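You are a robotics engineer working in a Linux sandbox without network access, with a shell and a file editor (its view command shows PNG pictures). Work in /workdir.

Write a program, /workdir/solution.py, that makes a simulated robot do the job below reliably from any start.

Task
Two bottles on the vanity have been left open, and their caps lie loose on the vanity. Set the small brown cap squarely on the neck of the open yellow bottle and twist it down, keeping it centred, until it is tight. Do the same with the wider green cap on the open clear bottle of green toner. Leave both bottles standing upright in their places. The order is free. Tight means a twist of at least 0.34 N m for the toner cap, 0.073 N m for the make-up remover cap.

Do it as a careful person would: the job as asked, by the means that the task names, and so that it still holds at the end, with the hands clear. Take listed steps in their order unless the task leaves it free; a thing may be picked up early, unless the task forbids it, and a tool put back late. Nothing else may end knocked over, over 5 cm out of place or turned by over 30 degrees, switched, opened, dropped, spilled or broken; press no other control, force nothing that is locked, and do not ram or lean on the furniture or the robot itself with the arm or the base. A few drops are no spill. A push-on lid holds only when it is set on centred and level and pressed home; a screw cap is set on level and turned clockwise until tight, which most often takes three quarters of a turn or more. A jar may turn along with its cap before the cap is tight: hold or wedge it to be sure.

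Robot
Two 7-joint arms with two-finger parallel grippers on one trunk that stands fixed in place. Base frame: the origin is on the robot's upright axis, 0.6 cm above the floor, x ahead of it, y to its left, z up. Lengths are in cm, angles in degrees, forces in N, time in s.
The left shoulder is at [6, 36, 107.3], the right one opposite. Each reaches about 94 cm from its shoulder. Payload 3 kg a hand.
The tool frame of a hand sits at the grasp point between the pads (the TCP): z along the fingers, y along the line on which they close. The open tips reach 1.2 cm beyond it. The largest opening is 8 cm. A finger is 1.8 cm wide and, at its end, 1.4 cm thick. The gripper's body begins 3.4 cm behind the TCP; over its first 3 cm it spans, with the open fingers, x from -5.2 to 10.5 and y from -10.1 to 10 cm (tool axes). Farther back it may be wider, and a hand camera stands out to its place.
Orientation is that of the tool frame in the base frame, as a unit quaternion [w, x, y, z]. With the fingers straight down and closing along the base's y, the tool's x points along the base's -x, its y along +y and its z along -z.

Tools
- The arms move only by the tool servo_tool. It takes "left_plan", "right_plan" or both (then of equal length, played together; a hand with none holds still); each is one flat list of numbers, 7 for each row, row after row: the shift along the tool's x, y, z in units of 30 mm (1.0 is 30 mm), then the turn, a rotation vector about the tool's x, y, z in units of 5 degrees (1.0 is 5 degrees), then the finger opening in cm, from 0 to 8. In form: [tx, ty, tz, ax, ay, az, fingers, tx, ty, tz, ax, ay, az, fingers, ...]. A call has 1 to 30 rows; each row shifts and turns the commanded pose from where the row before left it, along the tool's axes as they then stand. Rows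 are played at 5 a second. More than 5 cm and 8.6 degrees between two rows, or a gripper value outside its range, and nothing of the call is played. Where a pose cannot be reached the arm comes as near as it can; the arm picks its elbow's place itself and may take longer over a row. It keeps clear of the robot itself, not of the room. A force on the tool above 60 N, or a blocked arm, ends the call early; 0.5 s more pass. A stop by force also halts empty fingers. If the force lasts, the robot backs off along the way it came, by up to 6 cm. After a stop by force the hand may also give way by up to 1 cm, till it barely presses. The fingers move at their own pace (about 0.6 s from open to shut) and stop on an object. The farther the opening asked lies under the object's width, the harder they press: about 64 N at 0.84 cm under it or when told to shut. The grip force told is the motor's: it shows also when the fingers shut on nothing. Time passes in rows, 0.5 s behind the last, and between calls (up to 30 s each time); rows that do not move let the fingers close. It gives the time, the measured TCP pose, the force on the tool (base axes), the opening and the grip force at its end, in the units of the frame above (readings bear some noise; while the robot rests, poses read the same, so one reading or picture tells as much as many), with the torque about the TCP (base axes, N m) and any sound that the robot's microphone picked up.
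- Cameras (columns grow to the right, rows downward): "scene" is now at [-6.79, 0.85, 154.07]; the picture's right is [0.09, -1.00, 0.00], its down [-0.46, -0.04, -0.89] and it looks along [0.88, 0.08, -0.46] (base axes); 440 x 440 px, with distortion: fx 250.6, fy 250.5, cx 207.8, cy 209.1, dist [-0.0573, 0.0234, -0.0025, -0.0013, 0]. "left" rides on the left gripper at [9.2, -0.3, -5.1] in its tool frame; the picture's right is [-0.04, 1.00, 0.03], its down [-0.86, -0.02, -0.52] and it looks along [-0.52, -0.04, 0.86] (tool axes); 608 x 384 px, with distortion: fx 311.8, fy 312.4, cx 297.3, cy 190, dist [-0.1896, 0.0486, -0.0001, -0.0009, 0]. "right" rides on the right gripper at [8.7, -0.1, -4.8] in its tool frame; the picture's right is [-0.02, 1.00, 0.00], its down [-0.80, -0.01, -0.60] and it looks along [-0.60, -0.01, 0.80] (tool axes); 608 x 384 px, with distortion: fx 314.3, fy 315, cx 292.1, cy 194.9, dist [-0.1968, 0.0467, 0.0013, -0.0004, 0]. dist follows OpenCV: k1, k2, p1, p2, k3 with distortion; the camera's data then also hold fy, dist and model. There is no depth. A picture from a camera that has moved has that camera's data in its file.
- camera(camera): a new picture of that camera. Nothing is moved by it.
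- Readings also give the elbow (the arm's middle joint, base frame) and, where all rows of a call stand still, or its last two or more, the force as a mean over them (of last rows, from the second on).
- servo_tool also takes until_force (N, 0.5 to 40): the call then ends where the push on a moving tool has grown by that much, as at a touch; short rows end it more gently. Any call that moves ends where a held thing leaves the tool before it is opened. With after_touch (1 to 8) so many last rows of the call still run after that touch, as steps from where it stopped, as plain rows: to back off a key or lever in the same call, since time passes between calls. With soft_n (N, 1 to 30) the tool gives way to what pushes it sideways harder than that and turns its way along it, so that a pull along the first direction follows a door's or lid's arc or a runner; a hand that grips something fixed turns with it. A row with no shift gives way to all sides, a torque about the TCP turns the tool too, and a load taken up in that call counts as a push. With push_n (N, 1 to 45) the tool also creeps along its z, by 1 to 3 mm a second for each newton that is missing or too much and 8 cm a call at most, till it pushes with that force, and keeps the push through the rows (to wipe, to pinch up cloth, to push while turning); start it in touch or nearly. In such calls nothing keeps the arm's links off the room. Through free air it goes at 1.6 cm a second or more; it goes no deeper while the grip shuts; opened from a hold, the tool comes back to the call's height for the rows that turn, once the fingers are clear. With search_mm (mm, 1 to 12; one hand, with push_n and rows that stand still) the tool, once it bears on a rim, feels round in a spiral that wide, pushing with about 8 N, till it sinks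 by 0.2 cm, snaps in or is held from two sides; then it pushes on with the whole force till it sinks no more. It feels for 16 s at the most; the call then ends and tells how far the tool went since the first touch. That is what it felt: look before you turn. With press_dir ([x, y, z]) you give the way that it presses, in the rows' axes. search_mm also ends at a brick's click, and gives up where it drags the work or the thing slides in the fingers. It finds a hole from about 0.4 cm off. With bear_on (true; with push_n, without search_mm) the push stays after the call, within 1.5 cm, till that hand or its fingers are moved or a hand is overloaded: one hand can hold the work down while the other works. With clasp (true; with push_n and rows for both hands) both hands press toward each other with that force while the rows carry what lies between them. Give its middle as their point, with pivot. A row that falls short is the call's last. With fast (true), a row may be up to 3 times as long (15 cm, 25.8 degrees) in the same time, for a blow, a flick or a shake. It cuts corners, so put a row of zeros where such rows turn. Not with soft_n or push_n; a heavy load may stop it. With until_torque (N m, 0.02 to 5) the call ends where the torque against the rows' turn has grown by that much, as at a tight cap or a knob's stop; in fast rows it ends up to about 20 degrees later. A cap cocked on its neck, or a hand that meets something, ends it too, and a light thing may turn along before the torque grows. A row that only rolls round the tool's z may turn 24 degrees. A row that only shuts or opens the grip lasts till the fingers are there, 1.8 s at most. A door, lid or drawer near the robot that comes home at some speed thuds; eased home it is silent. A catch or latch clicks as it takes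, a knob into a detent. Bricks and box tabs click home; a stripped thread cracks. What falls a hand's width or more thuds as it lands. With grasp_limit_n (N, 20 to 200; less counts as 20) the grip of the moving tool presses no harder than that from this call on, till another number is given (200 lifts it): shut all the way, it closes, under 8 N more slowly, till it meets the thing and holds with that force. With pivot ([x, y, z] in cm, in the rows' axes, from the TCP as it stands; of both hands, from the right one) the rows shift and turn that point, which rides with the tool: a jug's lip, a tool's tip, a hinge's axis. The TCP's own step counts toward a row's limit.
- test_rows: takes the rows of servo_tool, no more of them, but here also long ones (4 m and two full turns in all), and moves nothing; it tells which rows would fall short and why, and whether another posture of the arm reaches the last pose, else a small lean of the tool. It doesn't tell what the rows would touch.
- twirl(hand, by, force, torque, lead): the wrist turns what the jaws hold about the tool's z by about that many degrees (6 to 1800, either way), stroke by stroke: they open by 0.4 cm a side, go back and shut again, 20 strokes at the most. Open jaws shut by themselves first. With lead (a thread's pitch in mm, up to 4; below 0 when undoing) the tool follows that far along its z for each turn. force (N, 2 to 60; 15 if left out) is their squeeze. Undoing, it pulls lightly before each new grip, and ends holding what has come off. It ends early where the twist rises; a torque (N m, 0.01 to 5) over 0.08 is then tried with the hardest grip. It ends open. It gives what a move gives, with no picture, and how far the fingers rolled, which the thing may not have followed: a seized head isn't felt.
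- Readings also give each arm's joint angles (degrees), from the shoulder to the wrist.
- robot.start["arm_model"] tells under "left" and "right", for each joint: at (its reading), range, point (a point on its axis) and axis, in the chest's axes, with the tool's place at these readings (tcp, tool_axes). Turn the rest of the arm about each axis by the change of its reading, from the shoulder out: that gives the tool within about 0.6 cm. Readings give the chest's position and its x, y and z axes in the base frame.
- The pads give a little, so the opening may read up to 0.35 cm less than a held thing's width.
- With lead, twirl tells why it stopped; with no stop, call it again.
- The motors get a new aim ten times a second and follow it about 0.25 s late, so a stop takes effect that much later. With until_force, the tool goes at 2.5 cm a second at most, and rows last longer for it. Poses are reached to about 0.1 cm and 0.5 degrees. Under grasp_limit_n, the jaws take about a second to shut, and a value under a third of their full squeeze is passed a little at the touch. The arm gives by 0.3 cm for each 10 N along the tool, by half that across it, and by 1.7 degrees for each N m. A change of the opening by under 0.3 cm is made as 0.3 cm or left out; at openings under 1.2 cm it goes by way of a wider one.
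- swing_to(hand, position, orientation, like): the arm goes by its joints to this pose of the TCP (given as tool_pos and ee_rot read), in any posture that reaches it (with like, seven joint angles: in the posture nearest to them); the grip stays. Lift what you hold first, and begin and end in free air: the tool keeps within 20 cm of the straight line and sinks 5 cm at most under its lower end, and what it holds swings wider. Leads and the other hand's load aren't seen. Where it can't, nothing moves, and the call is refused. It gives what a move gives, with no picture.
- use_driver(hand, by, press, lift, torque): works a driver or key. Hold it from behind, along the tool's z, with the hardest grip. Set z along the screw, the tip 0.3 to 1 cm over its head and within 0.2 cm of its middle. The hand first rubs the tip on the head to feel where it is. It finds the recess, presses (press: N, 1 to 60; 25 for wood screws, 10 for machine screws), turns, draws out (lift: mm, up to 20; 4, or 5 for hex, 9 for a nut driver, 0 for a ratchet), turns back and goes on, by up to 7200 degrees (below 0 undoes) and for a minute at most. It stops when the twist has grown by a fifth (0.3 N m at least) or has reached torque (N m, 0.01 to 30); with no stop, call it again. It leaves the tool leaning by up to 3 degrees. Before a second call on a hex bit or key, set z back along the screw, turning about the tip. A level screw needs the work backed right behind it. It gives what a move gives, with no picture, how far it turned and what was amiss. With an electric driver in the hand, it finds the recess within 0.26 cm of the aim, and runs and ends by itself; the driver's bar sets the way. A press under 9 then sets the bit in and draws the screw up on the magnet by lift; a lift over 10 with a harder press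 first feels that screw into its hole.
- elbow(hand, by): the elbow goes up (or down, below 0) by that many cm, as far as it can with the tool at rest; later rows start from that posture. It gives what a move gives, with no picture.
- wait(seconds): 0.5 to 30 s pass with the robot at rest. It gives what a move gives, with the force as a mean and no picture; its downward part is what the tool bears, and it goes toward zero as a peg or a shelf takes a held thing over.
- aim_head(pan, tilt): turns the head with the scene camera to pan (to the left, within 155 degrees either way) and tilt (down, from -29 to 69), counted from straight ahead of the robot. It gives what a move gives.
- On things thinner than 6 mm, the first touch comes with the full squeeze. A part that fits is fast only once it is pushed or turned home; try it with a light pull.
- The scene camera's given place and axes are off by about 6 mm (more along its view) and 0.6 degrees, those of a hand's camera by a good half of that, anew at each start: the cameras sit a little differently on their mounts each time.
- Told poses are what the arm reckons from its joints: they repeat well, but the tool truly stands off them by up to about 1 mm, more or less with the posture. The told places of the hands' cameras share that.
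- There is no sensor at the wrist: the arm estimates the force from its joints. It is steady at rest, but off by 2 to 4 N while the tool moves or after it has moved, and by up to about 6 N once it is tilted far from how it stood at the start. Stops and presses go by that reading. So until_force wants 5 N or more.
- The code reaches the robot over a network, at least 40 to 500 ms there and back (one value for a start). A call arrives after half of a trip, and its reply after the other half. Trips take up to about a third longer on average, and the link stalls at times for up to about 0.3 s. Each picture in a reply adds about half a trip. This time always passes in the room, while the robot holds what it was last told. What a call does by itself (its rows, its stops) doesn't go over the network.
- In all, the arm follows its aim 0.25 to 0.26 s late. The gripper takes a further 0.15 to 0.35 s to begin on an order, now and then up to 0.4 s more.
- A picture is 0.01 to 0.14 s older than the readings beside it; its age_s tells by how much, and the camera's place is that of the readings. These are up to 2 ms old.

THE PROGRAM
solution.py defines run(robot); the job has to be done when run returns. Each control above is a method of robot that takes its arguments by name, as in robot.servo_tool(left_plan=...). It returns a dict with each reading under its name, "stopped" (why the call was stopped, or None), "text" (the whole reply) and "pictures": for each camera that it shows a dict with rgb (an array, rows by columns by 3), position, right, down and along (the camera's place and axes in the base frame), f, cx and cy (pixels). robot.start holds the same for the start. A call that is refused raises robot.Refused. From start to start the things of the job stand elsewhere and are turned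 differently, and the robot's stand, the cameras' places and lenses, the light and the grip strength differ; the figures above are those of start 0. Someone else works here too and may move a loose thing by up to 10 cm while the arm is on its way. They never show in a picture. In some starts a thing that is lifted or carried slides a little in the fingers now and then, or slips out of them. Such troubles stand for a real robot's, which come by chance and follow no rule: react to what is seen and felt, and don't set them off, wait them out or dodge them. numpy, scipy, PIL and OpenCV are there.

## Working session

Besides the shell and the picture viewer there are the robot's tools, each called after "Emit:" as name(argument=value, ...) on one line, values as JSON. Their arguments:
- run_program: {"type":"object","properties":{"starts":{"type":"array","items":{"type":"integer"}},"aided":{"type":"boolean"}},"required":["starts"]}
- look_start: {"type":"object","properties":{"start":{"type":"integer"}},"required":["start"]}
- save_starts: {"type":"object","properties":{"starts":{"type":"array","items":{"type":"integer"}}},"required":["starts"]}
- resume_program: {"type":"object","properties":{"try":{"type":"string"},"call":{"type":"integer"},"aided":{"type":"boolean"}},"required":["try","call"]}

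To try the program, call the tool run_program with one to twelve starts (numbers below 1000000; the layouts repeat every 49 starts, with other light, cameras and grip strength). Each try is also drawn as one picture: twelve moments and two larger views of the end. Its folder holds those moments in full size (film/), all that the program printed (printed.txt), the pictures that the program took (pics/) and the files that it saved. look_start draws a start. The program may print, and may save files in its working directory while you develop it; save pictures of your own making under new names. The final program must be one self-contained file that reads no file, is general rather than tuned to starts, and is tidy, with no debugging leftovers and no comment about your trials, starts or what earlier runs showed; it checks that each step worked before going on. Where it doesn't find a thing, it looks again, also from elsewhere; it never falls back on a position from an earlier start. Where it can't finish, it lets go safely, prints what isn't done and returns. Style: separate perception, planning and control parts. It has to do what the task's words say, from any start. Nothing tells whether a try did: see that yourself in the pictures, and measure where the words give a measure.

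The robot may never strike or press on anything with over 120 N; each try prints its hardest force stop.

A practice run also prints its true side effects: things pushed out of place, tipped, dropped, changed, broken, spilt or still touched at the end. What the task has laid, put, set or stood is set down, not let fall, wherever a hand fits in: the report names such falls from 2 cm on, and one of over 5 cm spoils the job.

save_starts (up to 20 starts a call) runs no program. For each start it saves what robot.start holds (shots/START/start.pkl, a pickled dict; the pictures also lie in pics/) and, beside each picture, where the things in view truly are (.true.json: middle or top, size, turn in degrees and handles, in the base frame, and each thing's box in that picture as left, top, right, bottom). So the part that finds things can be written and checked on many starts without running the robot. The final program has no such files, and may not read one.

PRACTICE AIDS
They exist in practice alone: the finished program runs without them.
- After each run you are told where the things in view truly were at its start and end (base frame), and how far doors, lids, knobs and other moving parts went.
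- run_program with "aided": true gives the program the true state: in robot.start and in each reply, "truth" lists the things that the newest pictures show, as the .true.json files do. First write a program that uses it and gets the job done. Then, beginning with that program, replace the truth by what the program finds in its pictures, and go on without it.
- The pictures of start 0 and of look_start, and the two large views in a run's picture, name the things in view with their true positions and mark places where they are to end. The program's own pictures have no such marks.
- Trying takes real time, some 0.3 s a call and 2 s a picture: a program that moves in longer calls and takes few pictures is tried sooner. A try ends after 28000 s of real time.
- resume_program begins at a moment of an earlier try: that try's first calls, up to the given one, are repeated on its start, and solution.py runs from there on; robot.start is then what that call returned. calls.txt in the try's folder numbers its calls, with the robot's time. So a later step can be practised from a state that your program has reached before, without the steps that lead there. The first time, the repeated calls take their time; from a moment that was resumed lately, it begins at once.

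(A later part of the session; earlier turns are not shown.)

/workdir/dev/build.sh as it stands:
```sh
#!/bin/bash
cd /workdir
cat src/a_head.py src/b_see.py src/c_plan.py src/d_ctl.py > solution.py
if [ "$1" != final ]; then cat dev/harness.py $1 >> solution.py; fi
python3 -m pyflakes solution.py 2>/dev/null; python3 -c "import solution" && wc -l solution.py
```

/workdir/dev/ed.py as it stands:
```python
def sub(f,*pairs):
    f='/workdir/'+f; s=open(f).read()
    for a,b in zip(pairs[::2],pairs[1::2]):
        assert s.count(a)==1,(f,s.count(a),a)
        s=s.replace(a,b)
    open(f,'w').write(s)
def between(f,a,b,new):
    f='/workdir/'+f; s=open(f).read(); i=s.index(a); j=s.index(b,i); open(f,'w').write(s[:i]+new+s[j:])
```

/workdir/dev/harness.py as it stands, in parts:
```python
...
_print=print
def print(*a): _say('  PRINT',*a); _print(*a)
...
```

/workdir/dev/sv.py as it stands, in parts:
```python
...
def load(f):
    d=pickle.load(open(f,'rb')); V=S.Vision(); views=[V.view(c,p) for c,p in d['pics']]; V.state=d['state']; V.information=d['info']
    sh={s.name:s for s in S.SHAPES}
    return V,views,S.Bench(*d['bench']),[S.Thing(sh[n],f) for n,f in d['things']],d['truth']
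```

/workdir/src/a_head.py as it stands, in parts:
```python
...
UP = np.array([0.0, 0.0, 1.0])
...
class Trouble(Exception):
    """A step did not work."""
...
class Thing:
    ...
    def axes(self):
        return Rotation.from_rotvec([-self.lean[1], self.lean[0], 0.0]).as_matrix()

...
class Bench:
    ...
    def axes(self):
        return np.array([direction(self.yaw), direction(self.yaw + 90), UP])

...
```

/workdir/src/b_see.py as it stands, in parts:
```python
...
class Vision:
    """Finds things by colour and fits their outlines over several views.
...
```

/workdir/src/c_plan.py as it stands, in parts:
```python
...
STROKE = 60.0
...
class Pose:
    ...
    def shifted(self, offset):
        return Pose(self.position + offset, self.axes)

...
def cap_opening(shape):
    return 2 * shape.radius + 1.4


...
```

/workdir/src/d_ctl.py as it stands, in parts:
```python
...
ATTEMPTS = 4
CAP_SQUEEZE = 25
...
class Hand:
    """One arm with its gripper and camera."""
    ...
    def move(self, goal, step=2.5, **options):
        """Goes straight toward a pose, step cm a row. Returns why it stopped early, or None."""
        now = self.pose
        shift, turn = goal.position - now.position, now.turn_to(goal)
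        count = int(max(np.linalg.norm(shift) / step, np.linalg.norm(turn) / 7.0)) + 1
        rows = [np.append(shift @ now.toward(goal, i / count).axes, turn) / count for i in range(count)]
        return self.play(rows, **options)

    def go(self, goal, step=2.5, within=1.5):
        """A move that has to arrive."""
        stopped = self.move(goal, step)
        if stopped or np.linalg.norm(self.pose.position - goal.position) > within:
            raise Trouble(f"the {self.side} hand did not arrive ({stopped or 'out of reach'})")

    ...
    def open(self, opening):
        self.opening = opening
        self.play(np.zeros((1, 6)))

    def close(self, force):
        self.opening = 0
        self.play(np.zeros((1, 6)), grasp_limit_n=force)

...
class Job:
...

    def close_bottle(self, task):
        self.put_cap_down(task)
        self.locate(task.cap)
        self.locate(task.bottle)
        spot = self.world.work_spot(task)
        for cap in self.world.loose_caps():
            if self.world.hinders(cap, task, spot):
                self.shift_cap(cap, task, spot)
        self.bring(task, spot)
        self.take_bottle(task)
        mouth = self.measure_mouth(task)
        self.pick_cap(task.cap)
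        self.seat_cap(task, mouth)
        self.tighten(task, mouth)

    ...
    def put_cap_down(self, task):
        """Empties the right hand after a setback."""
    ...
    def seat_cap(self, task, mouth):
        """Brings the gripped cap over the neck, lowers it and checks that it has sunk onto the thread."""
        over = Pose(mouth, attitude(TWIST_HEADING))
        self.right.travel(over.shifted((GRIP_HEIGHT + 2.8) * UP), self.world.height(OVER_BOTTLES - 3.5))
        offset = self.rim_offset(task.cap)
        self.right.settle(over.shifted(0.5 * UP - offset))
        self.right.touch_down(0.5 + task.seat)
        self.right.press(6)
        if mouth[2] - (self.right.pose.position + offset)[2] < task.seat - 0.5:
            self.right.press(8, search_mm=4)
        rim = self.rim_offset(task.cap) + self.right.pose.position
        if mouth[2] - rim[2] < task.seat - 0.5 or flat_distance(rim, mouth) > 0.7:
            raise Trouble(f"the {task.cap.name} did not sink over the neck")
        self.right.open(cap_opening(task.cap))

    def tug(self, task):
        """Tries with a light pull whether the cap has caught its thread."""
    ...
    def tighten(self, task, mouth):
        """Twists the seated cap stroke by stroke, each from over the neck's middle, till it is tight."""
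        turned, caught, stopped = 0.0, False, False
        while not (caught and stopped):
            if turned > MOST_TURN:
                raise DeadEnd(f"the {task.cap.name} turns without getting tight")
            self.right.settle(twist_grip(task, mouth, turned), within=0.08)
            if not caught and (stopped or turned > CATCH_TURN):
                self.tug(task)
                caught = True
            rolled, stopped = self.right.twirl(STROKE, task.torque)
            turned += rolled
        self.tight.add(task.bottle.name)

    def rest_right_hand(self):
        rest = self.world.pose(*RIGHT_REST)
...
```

Emit:
resume_program(try="018_start4", call=214)

```text
start 4: the program ran to its end; ended at 363 s after 18 calls; force stops 0; side effects: toner is still touched; picture: runs/019_start4/film.png
truly, at the start (base frame, cm): make-up remover bottle middle [82.1, 8.2, 93.9], turned 172.0 degrees; toner bottle middle [74.3, 10.9, 94.7], turned 123.0 degrees; make-up remover cap middle [69.1, -9.0, 87.5], turned -88.0 degrees; toner cap middle [62.5, 1.8, 87.5], turned -90.0 degrees
truly, at the end (base frame, cm): make-up remover bottle middle [82.1, 8.2, 93.9], turned 172.0 degrees; toner bottle middle [63.1, 8.5, 94.7], turned 123.0 degrees; toner cap middle [63.1, 8.5, 101.9], turned -14.0 degrees; tweezers middle [73.4, 4.3, 86.7], turned -154.0 degrees; tweezers arm middle [73.6, 3.9, 86.7], turned to -0.0 degrees (shut 0.0, open 5.0); tweezers middle [72.5, 0.8, 86.7], turned -152.0 degrees; tweezers arm middle [72.8, 0.4, 86.7], turned to -0.0 degrees (shut 0.0, open 5.0); eye pencil middle [75.3, -3.9, 86.7], turned -6.0 degrees; make-up remover cap middle [69.1, -9.0, 87.5], turned -88.0 degrees; lip brush middle [84.8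, 3.5, 86.6], turned 6.0 degrees; eye pencil middle [84.3, 1.8, 86.7], turned -174.0 degrees; lip pencil middle [83.9, 0.5, 86.7], turned -176.0 degrees; eyeshadow brush middle [85.4, -1.1, 86.7], turned 0.0 degrees; powder brush middle [82.1, -6.6, 87.8], turned 8.0 degrees; woven vinyl mat middle [88.6, 1.2, 86.2], turned -88.0 degrees; tail comb middle [81.2, -11.1, 86.5], turned -179.0 degrees
truly, parts that move: tweezers arm turns from 0 (shut) to 5 (open) degrees: -0 at the start, -0 to -0 on the way, -0 at the end; tweezers arm turns from 0 (shut) to 5 (open) degrees: -0 at the start, -0 to -0 on the way, -0 at the end; tweezers arm turns from 0 (shut) to 5 (open) degrees: -0 at the start, -0 to -0 on the way, -0 at the end; blush compact lid turns from 0 (shut) to 125 (open) degrees: -0 at the start, -0 to -0 on the way, -0 at the end; blush compact lid turns from 0 (shut) to 125 (open) degrees: -0 at the start, -0 to -0 on the way, -0 at the end; organiser wide upper drawer slides from 0 (shut) to 105 (open) mm: 0 at the start, 0 to 0 on the way, 0 at the end
start L [62.68  8.11 97.75] R [ 63.25   8.64 102.6 ] F [10.5  6.2 -2.2] 5.85 
closed L [63.05  8.59 97.69] R [ 63.01   8.49 102.6 ] F [ 1.1 -0.6 -0.3] 3.9 
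open L [63.06  8.61 97.69] R [ 63.01   8.49 102.59] F [ 0.6 -1.1 -0.4] 5.4 
closed L [63.05  8.6  97.69] R [ 63.02   8.49 102.59] F [ 0.7 -0.7  0.1] 3.9 
open 4.5 L [63.06  8.61 97.69] R [ 63.02   8.49 102.59] F [ 0.4 -1.1  0. ] 4.5 
roll 10 L [63.06  8.61 97.69] R [ 63.05   8.46 102.6 ] F [ 0.  -0.1 -0.1] 4.5 
roll -10 L [63.06  8.61 97.69] R [ 63.02   8.51 102.57] F [ 0.6 -0.2  0.1] 4.5 
open L [63.06  8.61 97.69] R [ 63.03   8.51 102.56] F [ 0.6 -0.3  0. ] 5.4 
x 0.5 L [63.06  8.61 97.69] R [ 63.44   8.19 102.54] F [0.  0.6 0.1] 4.6 
x -1.0 L [63.06  8.61 97.69] R [ 62.61   8.82 102.57] F [ 1.3 -0.4  0.9] 4.6 
x 0.5 L [63.06  8.61 97.69] R [ 63.02   8.49 102.57] F [ 1.2 -0.4  0.6] 4.6 
open L [63.06  8.61 97.69] R [ 63.02   8.5  102.56] F [ 1.3 -0.3  0.7] 5.4 
rise L [63.06  8.61 97.69] R [ 63.03   8.51 105.6 ] F [0.6 0.6 0.6] 5.4
```

```bash
cd /workdir && ls runs | tail -3 && ls runs/019_start4/pics | head && cat dev/ed.py && grep -n "self.right.open\|twirl" src/d_ctl.py
```

```text
018_start8
018_start9
019_start4
255_right.json
255_right.png
257_left.json
257_left.png
def sub(f,*pairs):
    f='/workdir/'+f; s=open(f).read()
    for a,b in zip(pairs[::2],pairs[1::2]):
        assert s.count(a)==1,(f,s.count(a),a)
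        s=s.replace(a,b)
    open(f,'w').write(s)
def between(f,a,b,new):
    f='/workdir/'+f; s=open(f).read(); i=s.index(a); j=s.index(b,i); open(f,'w').write(s[:i]+new+s[j:])
108:    def twirl(self, by, torque):
110:        self.reading = self.robot.twirl(hand=self.side, by=by, force=20, torque=torque, lead=10 * PITCH)
341:        self.right.opening = cap_opening(task.cap)
362:        self.right.opening = cap_opening(shape)
397:        self.right.open(cap_opening(cap.shape))
411:        elif self.right.opening == 0:
412:            self.right.open(cap_opening(task.cap))
437:        self.right.open(cap_opening(task.cap))
461:            rolled, stopped = self.right.twirl(STROKE, task.torque)
```

```bash
cd /workdir && grep -n "def come_free" src/d_ctl.py; python3 - <<'EOF'
import pickle,numpy as np,glob
np.set_printoptions(suppress=True,precision=2,linewidth=220)
D=[];Fs=[]
for f in sorted(glob.glob('runs/01[5-8]*/log.pkl')):
    L=[e for e in pickle.load(open(f,'rb')) if len(e)==3 and 'left_tool_pos' in e[2]]
    for i,(k,kw,r) in enumerate(L):
        p=L[i-1][2]
        if k=='twirl' or (k=='servo_tool' and 'right_plan' in kw and p['right_finger_force']>10 and r['right_finger_force']<10):
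            d=np.linalg.norm((np.array(r['left_tool_pos'])-p['left_tool_pos'])[:2]); F=np.linalg.norm(r['right_wrist_force'][:2])
            D.append((d,F))
D=np.array(D); print(len(D)); print(D[np.argsort(-D[:,0])[:10]].T); print(D[np.argsort(-D[:,1])[:10]].T)
EOF
```

```text
483
[[ 0.66  0.45  0.36  0.27  0.17  0.13  0.09  0.09  0.08  0.08]
 [12.28  9.17  8.53  1.92  0.67  5.41  0.76  1.06  1.08  0.91]]
[[ 0.66  0.45  0.36  0.13  0.    0.02  0.    0.    0.01  0.01]
 [12.28  9.17  8.53  5.41  3.99  3.89  3.64  3.31  3.18  3.14]]
```

View /workdir/runs/019_start4/pics/255_right.png

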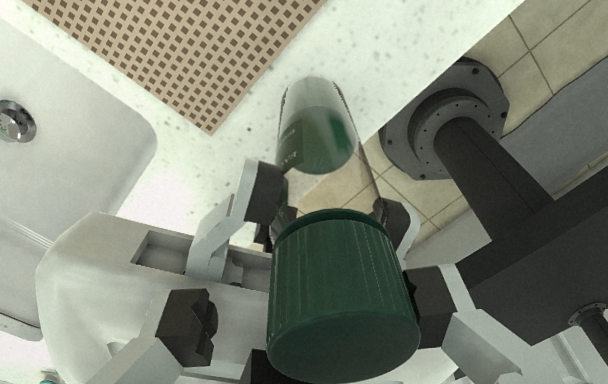

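```bash
cd /workdir/dev && python3 - <<'EOF'
from ed import *
sub('src/d_ctl.py',
'''    def twirl(self, by, torque):''',
'''    def come_free(self):
        """Grips and lets go again for as long as a fixed thing hangs on an open finger and pulls at it."""
        opening = self.opening
        for _ in range(ATTEMPTS):
            if np.linalg.norm(self.reading[f"{self.side}_wrist_force"][:2]) < 6:
                break
            self.close(20)
            self.open(opening)

    def twirl(self, by, torque):''',
'''            raise Trouble(f"the {task.cap.name} did not sink over the neck")
        self.right.open(cap_opening(task.cap))
''',
'''            raise Trouble(f"the {task.cap.name} did not sink over the neck")
        self.right.open(cap_opening(task.cap))
        self.right.come_free()
''',
'''            rolled, stopped = self.right.twirl(STROKE, task.torque)
''',
'''            rolled, stopped = self.right.twirl(STROKE, task.torque)
            self.right.come_free()
''')
EOF
cd /workdir && cat > dev/x_c.py <<'EOF'

# ---------------- experiment: a cap that hangs on a finger
def run(robot):
    v=Vision(); R=Hand(robot,'right',v); R.opening=R.gap
    play=R.play
    def p(*a,**k):
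        s=play(*a,**k); r=R.reading; _print('L',np.array(r['left_tool_pos']),'R',np.array(r['right_tool_pos']),'F',np.array(r['right_wrist_force']),r['right_finger_gap']); return s
    R.play=p
    _print(R.reading['right_wrist_force']); R.come_free()
EOF
dev/build.sh dev/x_c.py
```

```text
1340 solution.py
```

Emit:
resume_program(try="017_start34", call=239)

```text
start 34: the program ran to its end; ended at 433 s after 8 calls; force stops 0; side effects: eye remover was pushed out of place; toner was pushed out of place; eye remover is still touched; picture: runs/020_start34/film.png
truly, at the start (base frame, cm): make-up remover bottle middle [82.2, 11.8, 94.4], turned -14.0 degrees; toner bottle middle [68.5, 15.7, 95.2], turned 8.0 degrees; make-up remover cap middle [66.4, -5.7, 88.0], turned -88.0 degrees; emery board middle [93.8, 11.4, 116.1], turned 95.0 degrees; mascara middle [96.3, -5.4, 119.6], turned -88.0 degrees; lipstick cap middle [95.7, -3.2, 118.8], turned -118.0 degrees; lipstick middle [95.7, -3.2, 117.1], turned -118.0 degrees; lipstick cap middle [96.1, -1.1, 118.8], turned -118.0 degrees; lipstick middle [96.1, -1.1, 117.1], turned -118.0 degrees; lipstick cap middle [95.7, 1.0, 118.8], turned -117.0 degrees; lipstick middle [95.7, 1.0, 117.1], turned -117.0 degrees; lip gloss middle [96.2, 7.6, 118.9], turned -88.0 degrees; lip gloss middle [98.7, 12.0, 118.9], turned -88.0 degrees; toner cap middle [59.9, 4.8, 88.0], turned -82.0 degrees; eye pencil middle [72.6, -0.5, 87.2], turned -6.0 degrees; eye cream tube middle [95.7, 4.8, 118.5], turned -99.0 degrees
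truly, at the end (base frame, cm): make-up remover bottle middle [60.4, 10.8, 94.2], turned -24.0 degrees; toner bottle middle [61.9, -17.7, 94.9], turned 9.0 degrees; make-up remover cap middle [60.3, 10.7, 101.9], turned -63.0 degrees; tweezers middle [70.8, 7.5, 87.2], turned -155.0 degrees; tweezers arm middle [71.0, 7.1, 87.2], turned to -0.0 degrees (shut 0.0, open 5.0); tweezers middle [69.9, 4.2, 87.2], turned -152.0 degrees; tweezers arm middle [70.1, 3.8, 87.2], turned to -0.0 degrees (shut 0.0, open 5.0); eye pencil middle [72.6, -0.5, 87.2], turned -6.0 degrees; lip pencil middle [81.2, 3.8, 87.2], turned -176.0 degrees; eye pencil middle [81.7, 5.0, 87.2], turned -174.0 degrees; lip brush middle [82.1, 6.7, 87.1], turned 6.0 degrees; eyeshadow brush middle [82.7, 2.2, 87.2], turned 0.0 degrees; powder brush middle [79.4, -3.1, 88.3], turned 8.0 degrees; woven vinyl mat middle [85.9, 4.4, 86.7], turned -88.0 degrees; toner cap middle [61.9, -17.7, 102.2], turned 44.0 degrees; tail comb middle [78.4, -7.5, 87.0], turned -179.0 degrees
truly, parts that move: tweezers arm turns from 0 (shut) to 5 (open) degrees: -0 at the start, -0 to -0 on the way, -0 at the end; tweezers arm turns from 0 (shut) to 5 (open) degrees: -0 at the start, -0 to -0 on the way, -0 at the end; tweezers arm turns from 0 (shut) to 5 (open) degrees: -0 at the start, -0 to -0 on the way, -0 at the end; blush compact lid turns from 0 (shut) to 125 (open) degrees: -0 at the start, -0 to -0 on the way, -0 at the end; blush compact lid turns from 0 (shut) to 125 (open) degrees: -0 at the start, -0 to -0 on the way, -0 at the end; organiser wide upper drawer slides from 0 (shut) to 104 (open) mm: 0.2 at the start, 0.2 to 0.2 on the way, 0.2 at the end; powder compact lid turns from 0 (shut) to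 125 (open) degrees: -0 at the start, -0 to -0 on the way, -0 at the end; eyeshadow quad lid turns from 0 (shut) to 125 (open) degrees: -0 at the start, -0 to -0 on the way, -0 at the end
[8.1, 4.3, 0.7]
L [60.54 11.18 96.58] R [ 60.57  11.09 102.19] F [ 1.2 -1.1  1.1] 2.44
L [60.33 10.82 96.63] R [ 60.7  11.2 102.2] F [6.8 3.8 0.4] 3.8
L [60.55 11.2  96.61] R [ 60.6   11.1  102.21] F [ 1.7 -2.   1. ] 2.44
L [60.34 10.8  96.64] R [ 60.7   11.17 102.2 ] F [6.4 3.3 0. ] 3.8
L [60.54 11.19 96.6 ] R [ 60.59  11.11 102.19] F [ 0.7 -2.4  1.6] 2.44
L [60.34 10.82 96.63] R [ 60.69  11.21 102.2 ] F [6.6 3.  0.1] 3.8
L [60.54 11.18 96.61] R [ 60.6   11.12 102.21] F [ 0.6 -2.7  0.9] 2.44
L [60.33 10.84 96.6 ] R [ 60.73  11.22 102.19] F [5.8 2.7 0. ] 3.8
```

```bash
cd /workdir && cat > dev/x_c.py <<'EOF'

# ---------------- experiment: a cap that hangs on a finger
def run(robot):
    v=Vision(); R=Hand(robot,'right',v); R.opening=R.gap
    def show(tag):
        r=R.reading; _print(tag,'L',np.array(r['left_tool_pos']),'R',np.array(r['right_tool_pos']),'F',np.array(r['right_wrist_force']),r['right_finger_gap'],(r['stopped'] or '')[-70:])
    for a in (10,10,-10,-10,-10,-10,10,10):
        R.play([[0,0,0,0,0,a/2]]*2); show('roll %d'%a)
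    for a in (.4,.4,-.8,-.4,-.4,.8):
        R.play([[a/4,0,0,0,0,0]]*4); show('x %.1f'%a)
    for a in (.3,-.3):
        R.play([[0,0,a/4,0,0,0]]*4); show('z %.1f'%a)
EOF
dev/build.sh dev/x_c.py
```

```text
1343 solution.py
```

Emit:
resume_program(try="017_start34", call=239)

```text
start 34: the program ran to its end; ended at 441 s after 16 calls; force stops 0; side effects: eye remover was pushed out of place; toner was pushed out of place; eye remover is still touched; picture: runs/021_start34/film.png
truly, at the start (base frame, cm): make-up remover bottle middle [82.2, 11.8, 94.4], turned -14.0 degrees; toner bottle middle [68.5, 15.7, 95.2], turned 8.0 degrees; make-up remover cap middle [66.4, -5.7, 88.0], turned -88.0 degrees; emery board middle [93.8, 11.4, 116.1], turned 95.0 degrees; mascara middle [96.3, -5.4, 119.6], turned -88.0 degrees; lipstick cap middle [95.7, -3.2, 118.8], turned -118.0 degrees; lipstick middle [95.7, -3.2, 117.1], turned -118.0 degrees; lipstick cap middle [96.1, -1.1, 118.8], turned -118.0 degrees; lipstick middle [96.1, -1.1, 117.1], turned -118.0 degrees; lipstick cap middle [95.7, 1.0, 118.8], turned -117.0 degrees; lipstick middle [95.7, 1.0, 117.1], turned -117.0 degrees; lip gloss middle [96.2, 7.6, 118.9], turned -88.0 degrees; lip gloss middle [98.7, 12.0, 118.9], turned -88.0 degrees; toner cap middle [59.9, 4.8, 88.0], turned -82.0 degrees; eye pencil middle [72.6, -0.5, 87.2], turned -6.0 degrees; eye cream tube middle [95.7, 4.8, 118.5], turned -99.0 degrees
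truly, at the end (base frame, cm): make-up remover bottle middle [60.6, 11.1, 94.2], turned -24.0 degrees; toner bottle middle [61.9, -17.7, 94.9], turned 9.0 degrees; make-up remover cap middle [60.6, 11.0, 101.9], turned -68.0 degrees; tweezers middle [70.8, 7.5, 87.2], turned -155.0 degrees; tweezers arm middle [71.0, 7.1, 87.2], turned to -0.0 degrees (shut 0.0, open 5.0); tweezers middle [69.9, 4.2, 87.2], turned -152.0 degrees; eye pencil middle [72.6, -0.5, 87.2], turned -6.0 degrees; lip pencil middle [81.2, 3.8, 87.2], turned -176.0 degrees; eye pencil middle [81.7, 5.0, 87.2], turned -174.0 degrees; lip brush middle [82.1, 6.7, 87.1], turned 6.0 degrees; eyeshadow brush middle [82.7, 2.2, 87.2], turned 0.0 degrees; powder brush middle [79.4, -3.1, 88.3], turned 8.0 degrees; woven vinyl mat middle [85.9, 4.4, 86.7], turned -88.0 degrees; toner cap middle [61.9, -17.7, 102.2], turned 44.0 degrees; tail comb middle [78.4, -7.5, 87.0], turned -179.0 degrees; lip pencil middle [93.0, 6.4, 93.6], turned -87.0 degrees
truly, parts that move: tweezers arm turns from 0 (shut) to 5 (open) degrees: -0 at the start, -0 to -0 on the way, -0 at the end; tweezers arm turns from 0 (shut) to 5 (open) degrees: -0 at the start, -0 to -0 on the way, -0 at the end; tweezers arm turns from 0 (shut) to 5 (open) degrees: -0 at the start, -0 to -0 on the way, -0 at the end
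roll 10 L [60.26 10.79 96.63] R [ 60.72  11.17 102.2 ] F [10.2  2.8  4.5] 3.86 
roll 10 L [60.26 10.84 96.65] R [ 60.76  11.1  102.19] F [11.   3.2  4.6] 3.86 
roll -10 L [60.28 10.82 96.65] R [ 60.72  11.16 102.2 ] F [10.3  5.   2.2] 3.86 
roll -10 L [60.38 10.91 96.64] R [ 60.66  11.24 102.14] F [7.5 2.2 4.8] 3.89 
roll -10 L [60.37 10.91 96.64] R [ 60.56  11.24 102.16] F [6.2 3.2 4.1] 3.89 
roll -10 L [60.4  10.9  96.64] R [ 60.55  11.27 102.16] F [4.9 3.6 2.6] 3.89 
roll 10 L [60.38 10.9  96.64] R [ 60.57  11.22 102.17] F [6.1 2.2 3.4] 3.89 
roll 10 L [60.37 10.9  96.64] R [ 60.61  11.18 102.15] F [6.  1.8 1.9] 3.89 
x 0.4 L [60.4  10.83 96.65] R [ 60.72  11.07 102.14] F [2.4 3.7 1.8] 3.89 
x 0.4 L [60.48 10.8  96.65] R [ 60.9   10.98 102.13] F [-1.1  4.6  2.5] 3.89 
x -0.8 L [60.35 10.89 96.62] R [ 60.65  11.16 102.12] F [5.9 1.  2.3] 3.89 
x -0.4 L [60.58 11.19 96.61] R [ 60.15  11.31 101.93] F [ 1.4 -1.2 -0.6] 3.93 
x -0.4 L [60.56 11.18 96.62] R [ 59.82  11.52 101.92] F [ 1.8 -2.4 -0.2] 3.93 
x 0.8 L [60.55 11.18 96.62] R [ 60.55  11.08 101.94] F [ 2.  -2.  -0.6] 3.93 
z 0.3 L [60.56 11.18 96.62] R [ 60.52  11.12 101.67] F [ 2.5 -2.  -0.5] 3.93 
z -0.3 L [60.56 11.18 96.61] R [ 60.52  11.12 101.96] F [ 2.7 -2.  -0.6] 3.93
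```

```bash
cd /workdir && cat > dev/x_c.py <<'EOF'

# ---------------- experiment: a cap that hangs on a finger
def run(robot):
    v=Vision(); R=Hand(robot,'right',v); R.opening=R.gap
    def show(tag):
        r=R.reading; _print(tag,'L',np.array(r['left_tool_pos']),'R',np.array(r['right_tool_pos']),'F',np.array(r['right_wrist_force']),r['right_finger_gap'],(r['stopped'] or '')[-70:])
    for a in (1.2,-1.2,-1.2,1.2)*2:
        R.play([[a/4,0,0,0,0,0]]*4); show('x %.1f'%a)
EOF
dev/build.sh dev/x_c.py
```

```text
1339 solution.py
```

Emit:
resume_program(try="017_start34", call=239)

```text
start 34: the program ran to its end; ended at 432 s after 8 calls; force stops 0; side effects: eye remover was pushed out of place; toner was pushed out of place; eye remover is still touched; eye remover/cap is still touched; picture: runs/022_start34/film.png
truly, at the start (base frame, cm): make-up remover bottle middle [82.2, 11.8, 94.4], turned -14.0 degrees; toner bottle middle [68.5, 15.7, 95.2], turned 8.0 degrees; make-up remover cap middle [66.4, -5.7, 88.0], turned -88.0 degrees; emery board middle [93.8, 11.4, 116.1], turned 95.0 degrees; mascara middle [96.3, -5.4, 119.6], turned -88.0 degrees; lipstick cap middle [95.7, -3.2, 118.8], turned -118.0 degrees; lipstick middle [95.7, -3.2, 117.1], turned -118.0 degrees; lipstick cap middle [96.1, -1.1, 118.8], turned -118.0 degrees; lipstick middle [96.1, -1.1, 117.1], turned -118.0 degrees; lipstick cap middle [95.7, 1.0, 118.8], turned -117.0 degrees; lipstick middle [95.7, 1.0, 117.1], turned -117.0 degrees; lip gloss middle [96.2, 7.6, 118.9], turned -88.0 degrees; lip gloss middle [98.7, 12.0, 118.9], turned -88.0 degrees; toner cap middle [59.9, 4.8, 88.0], turned -82.0 degrees; eye pencil middle [72.6, -0.5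, 87.2], turned -6.0 degrees; eye cream tube middle [95.7, 4.8, 118.5], turned -99.0 degrees
truly, at the end (base frame, cm): make-up remover bottle middle [60.3, 10.8, 94.2], turned -23.0 degrees; toner bottle middle [61.9, -17.7, 94.9], turned 9.0 degrees; make-up remover cap middle [60.2, 10.7, 101.9], turned -63.0 degrees; tweezers middle [70.8, 7.5, 87.2], turned -155.0 degrees; tweezers arm middle [71.0, 7.1, 87.2], turned to -0.0 degrees (shut 0.0, open 5.0); tweezers middle [69.9, 4.2, 87.2], turned -152.0 degrees; tweezers arm middle [70.1, 3.8, 87.2], turned to -0.0 degrees (shut 0.0, open 5.0); eye pencil middle [72.6, -0.5, 87.2], turned -6.0 degrees; lip pencil middle [81.2, 3.8, 87.2], turned -176.0 degrees; eye pencil middle [81.7, 5.0, 87.2], turned -174.0 degrees; lip brush middle [82.1, 6.7, 87.1], turned 6.0 degrees; eyeshadow brush middle [82.7, 2.2, 87.2], turned 0.0 degrees; powder brush middle [79.4, -3.1, 88.3], turned 8.0 degrees; woven vinyl mat middle [85.9, 4.4, 86.7], turned -88.0 degrees; toner cap middle [61.9, -17.7, 102.2], turned 44.0 degrees; tail comb middle [78.4, -7.5, 87.0], turned -179.0 degrees
truly, parts that move: tweezers arm turns from 0 (shut) to 5 (open) degrees: -0 at the start, -0 to -0 on the way, -0 at the end; tweezers arm turns from 0 (shut) to 5 (open) degrees: -0 at the start, -0 to -0 on the way, -0 at the end
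x 1.2 L [60.55 10.58 96.64] R [ 61.1   10.91 102.22] F [-4.1  8.8  6.4] 3.89 
x -1.2 L [60.32 10.77 96.64] R [ 60.73  11.13 102.19] F [9.  3.5 5.7] 3.86 
x -1.2 L [60.04 10.98 96.66] R [ 60.29  11.45 102.23] F [21.1 -1.6  4.4] 3.83 
x 1.2 L [60.24 10.82 96.65] R [ 60.61  11.23 102.2 ] F [7.2 5.7 4.9] 3.86 
x 1.2 L [60.54 10.6  96.67] R [ 61.14  10.88 102.23] F [-4.9  7.7  5.8] 3.89 
x -1.2 L [60.31 10.78 96.64] R [ 60.73  11.14 102.2 ] F [6.2 2.7 5.4] 3.89 
x -1.2 L [60.02 11.01 96.64] R [ 60.27  11.47 102.21] F [18.5 -2.7  3.9] 3.86 
x 1.2 L [60.22 10.84 96.64] R [ 60.6   11.23 102.19] F [6.3 3.3 4.3] 3.86
```

Emit:
resume_program(try="018_start4", call=214)

```text
start 4: the program ran to its end; ended at 349 s after 8 calls; force stops 0; side effects: toner is still touched; picture: runs/023_start4/film.png
truly, at the start (base frame, cm): make-up remover bottle middle [82.1, 8.2, 93.9], turned 172.0 degrees; toner bottle middle [74.3, 10.9, 94.7], turned 123.0 degrees; make-up remover cap middle [69.1, -9.0, 87.5], turned -88.0 degrees; toner cap middle [62.5, 1.8, 87.5], turned -90.0 degrees
truly, at the end (base frame, cm): make-up remover bottle middle [82.1, 8.2, 93.9], turned 172.0 degrees; toner bottle middle [63.1, 8.5, 94.7], turned 123.0 degrees; toner cap middle [63.1, 8.4, 101.9], turned -14.0 degrees; tweezers middle [73.4, 4.3, 86.7], turned -154.0 degrees; tweezers arm middle [73.6, 3.9, 86.7], turned to -0.0 degrees (shut 0.0, open 5.0); tweezers middle [72.5, 0.8, 86.7], turned -152.0 degrees; tweezers arm middle [72.8, 0.4, 86.7], turned to -0.0 degrees (shut 0.0, open 5.0); eye pencil middle [75.3, -3.9, 86.7], turned -6.0 degrees; make-up remover cap middle [69.1, -9.0, 87.5], turned -88.0 degrees; lip brush middle [84.8, 3.5, 86.6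], turned 6.0 degrees; eye pencil middle [84.3, 1.8, 86.7], turned -174.0 degrees; lip pencil middle [83.9, 0.5, 86.7], turned -176.0 degrees; eyeshadow brush middle [85.4, -1.1, 86.7], turned 0.0 degrees; powder brush middle [82.1, -6.6, 87.8], turned 8.0 degrees; woven vinyl mat middle [88.6, 1.2, 86.2], turned -88.0 degrees; tail comb middle [81.2, -11.1, 86.5], turned -179.0 degrees
truly, parts that move: tweezers arm turns from 0 (shut) to 5 (open) degrees: -0 at the start, -0 to -0 on the way, -0 at the end; tweezers arm turns from 0 (shut) to 5 (open) degrees: -0 at the start, -0 to -0 on the way, -0 at the end
x 1.2 L [63.06  8.64 97.69] R [ 63.9    7.76 102.66] F [ 0.2 -0.5  0.2] 5.97 
x -1.2 L [63.06  8.61 97.7 ] R [ 63.01   8.48 102.6 ] F [ 1.  -1.  -0.9] 5.97 
x -1.2 L [63.06  8.61 97.7 ] R [ 62.09   9.26 102.58] F [ 1.2 -1.2 -0.3] 5.97 
x 1.2 L [63.06  8.62 97.7 ] R [ 62.99   8.51 102.6 ] F [-0.6  0.2  1. ] 5.97 
x 1.2 L [63.06  8.61 97.7 ] R [ 63.92   7.77 102.56] F [-0.2 -0.2  0.1] 5.97 
x -1.2 L [63.05  8.61 97.7 ] R [ 63.02   8.49 102.64] F [ 0.6 -0.3 -0.1] 5.97 
x -1.2 L [63.06  8.62 97.69] R [ 62.1    9.3  102.57] F [ 0.1 -0.5 -1. ] 5.97 
x 1.2 L [63.05  8.61 97.7 ] R [ 63.01   8.51 102.56] F [ 0.1 -0.5  0.4] 5.97
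```

```bash
cd /workdir/dev && python3 - <<'EOF'
from ed import *
between('src/d_ctl.py','    def come_free(self):','    def twirl(self, by, torque):',
'''    def come_free(self):
        """Draws the open hand up off a fixed thing. If that hangs on a pad, the pad is worked off it."""
        grip, opening = self.pose, self.opening
        for _ in range(ATTEMPTS):
            if not self.move(grip.shifted(3.0 * UP), step=0.4, until_force=10):
                break
            for slide in (0.0, 1.2, -1.2, 0.0):
                self.go(grip.shifted(slide * grip.axes[:, 0]), step=0.3)
            self.close(CAP_SQUEEZE)
            self.open(opening)

''')
sub('src/d_ctl.py',
'''        self.right.open(cap_opening(task.cap))
        self.right.come_free()
''','''        self.right.open(cap_opening(task.cap))
''',
'''            self.right.come_free()
            turned += rolled
        self.tight.add(task.bottle.name)
''','''            turned += rolled
        self.tight.add(task.bottle.name)
        self.right.come_free()
''',
'''    def close_bottle(self, task):
        self.put_cap_down(task)
''','''    def close_bottle(self, task):
        if task.bottle.name in self.tight:
            return
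        self.put_cap_down(task)
''')
EOF
cd /workdir && cat > dev/x_c.py <<'EOF'

# ---------------- experiment: a cap that hangs on a finger
def run(robot):
    v=Vision(); R=Hand(robot,'right',v); R.opening=R.gap
    play=R.play
    def p(*a,**k):
        s=play(*a,**k); r=R.reading; _print('L',np.array(r['left_tool_pos']),'R',np.array(r['right_tool_pos']),'F',np.array(r['right_wrist_force']),r['right_finger_gap'],bool(s)); return s
    R.play=p
    _print(R.reading['right_wrist_force']); R.come_free()
EOF
dev/build.sh dev/x_c.py
```

```text
1343 solution.py
```

Emit:
resume_program(try="018_start4", call=214)

```text
start 4: the program ran to its end; ended at 351 s after 8 calls; force stops 0; side effects: toner is still touched; picture: runs/024_start4/film.png
truly, at the start (base frame, cm): make-up remover bottle middle [82.1, 8.2, 93.9], turned 172.0 degrees; toner bottle middle [74.3, 10.9, 94.7], turned 123.0 degrees; make-up remover cap middle [69.1, -9.0, 87.5], turned -88.0 degrees; toner cap middle [62.5, 1.8, 87.5], turned -90.0 degrees
truly, at the end (base frame, cm): make-up remover bottle middle [82.1, 8.2, 93.9], turned 172.0 degrees; toner bottle middle [62.8, 7.9, 95.0], turned 123.0 degrees; toner cap middle [62.7, 7.8, 102.3], turned -14.0 degrees; tweezers middle [73.4, 4.3, 86.7], turned -154.0 degrees; tweezers arm middle [73.6, 3.9, 86.7], turned to -0.0 degrees (shut 0.0, open 5.0); tweezers middle [72.5, 0.8, 86.7], turned -152.0 degrees; tweezers arm middle [72.8, 0.4, 86.7], turned to -0.0 degrees (shut 0.0, open 5.0); eye pencil middle [75.3, -3.9, 86.7], turned -6.0 degrees; make-up remover cap middle [69.1, -9.0, 87.5], turned -88.0 degrees; lip pencil middle [83.9, 0.5, 86.7], turned -176.0 degrees; eye pencil middle [84.3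, 1.8, 86.7], turned -174.0 degrees; lip brush middle [84.8, 3.5, 86.6], turned 6.0 degrees; eyeshadow brush middle [85.4, -1.1, 86.7], turned 0.0 degrees; powder brush middle [82.1, -6.6, 87.8], turned 8.0 degrees; woven vinyl mat middle [88.6, 1.2, 86.2], turned -88.0 degrees; tail comb middle [81.2, -11.1, 86.5], turned -179.0 degrees
truly, parts that move: tweezers arm turns from 0 (shut) to 5 (open) degrees: -0 at the start, -0 to -0 on the way, -0 at the end; tweezers arm turns from 0 (shut) to 5 (open) degrees: -0 at the start, -0 to -0 on the way, -0 at the end
[10.6, 6.2, -2.2]
L [62.63  7.94 98.17] R [ 63.22   8.55 103.04] F [ 3.4  0.5 -0.9] 5.94 True
L [62.58  7.99 97.97] R [ 63.16   8.54 102.79] F [4.8 1.  4.4] 5.94 False
L [62.72  8.09 98.16] R [ 64.03   7.94 102.34] F [ 0.5 -1.  -0.4] 5.97 False
L [62.71  8.06 98.09] R [ 62.36   9.43 102.58] F [-0.1  0.  -0.8] 5.97 False
L [62.72  8.04 98.1 ] R [ 63.27   8.57 102.62] F [0.3 0.7 0.9] 5.97 False
L [63.05  8.54 98.05] R [ 63.07   8.39 102.59] F [-8.6 -7.8  1.6] 3.85 False
L [62.71  8.05 98.09] R [ 63.06   8.38 102.61] F [ 0.6 -0.1  0.3] 5.87 False
L [62.7   8.02 98.05] R [ 63.43   8.84 105.54] F [ 1.1 -0.4  0.1] 5.87 False
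```

```bash
cd /workdir/dev && python3 - <<'EOF'
from ed import *
sub('src/d_ctl.py',
'''        self.tight.add(task.bottle.name)
''','''        self.tight.add(task.bottle.name)
        print(f"The {task.cap.name} stopped against {task.torque} N m after {turned:.0f} degrees.")
''')
EOF
cd /workdir && dev/build.sh final && python3 - <<'EOF'
import ast,re,collections
s=open('/workdir/solution.py').read(); t=ast.parse(s)
words=collections.Counter(re.findall(r'[A-Za-z_]\w*',s))
names=set()
for n in ast.walk(t):
    if isinstance(n,(ast.FunctionDef,ast.ClassDef)): names.add(n.name)
    if isinstance(n,ast.Name) and isinstance(n.ctx,ast.Store): names.add(n.id)
    if isinstance(n,ast.alias): names.add(n.asname or n.name)
    if isinstance(n,ast.Attribute) and isinstance(n.ctx,ast.Store): names.add(n.attr)
used={n.id for n in ast.walk(t) if isinstance(n,ast.Name) and isinstance(n.ctx,ast.Load)}|{n.attr for n in ast.walk(t) if isinstance(n,ast.Attribute) and isinstance(n.ctx,ast.Load)}
print('unused',sorted(names-used))
for f in ast.walk(t):
    if isinstance(f,ast.FunctionDef):
        u={n.id for n in ast.walk(f) if isinstance(n,ast.Name) and isinstance(n.ctx,ast.Load)}
        x=[a.arg for a in f.args.args if a.arg not in u]+[n.id for n in ast.walk(f) if isinstance(n,ast.Name) and isinstance(n.ctx,ast.Store) and n.id not in u and n.id!='_']
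        if x: print(f.name,x)
print('longest line',max(map(len,s.splitlines())))
EOF
grep -n -i "truth\|pickle\|open(['\"]\|trial\|start [0-9]\|debug\|imwrite\|sleep" solution.py; grep -n "print(" solution.py; md5sum solution.py
```

```text
1268 solution.py
unused ['_', '__init__']
longest line 118
946:                print(f"{step.__name__.replace('_', ' ')}: {setback}")
962:        print("Not done: " + "; ".join(undone) if undone else "Both caps are tight and both bottles are back.")
1258:        print(f"The {task.cap.name} stopped against {task.torque} N m after {turned:.0f} degrees.")
9b5b9b5a75403cdd79a46da4638d83b7  solution.py
```

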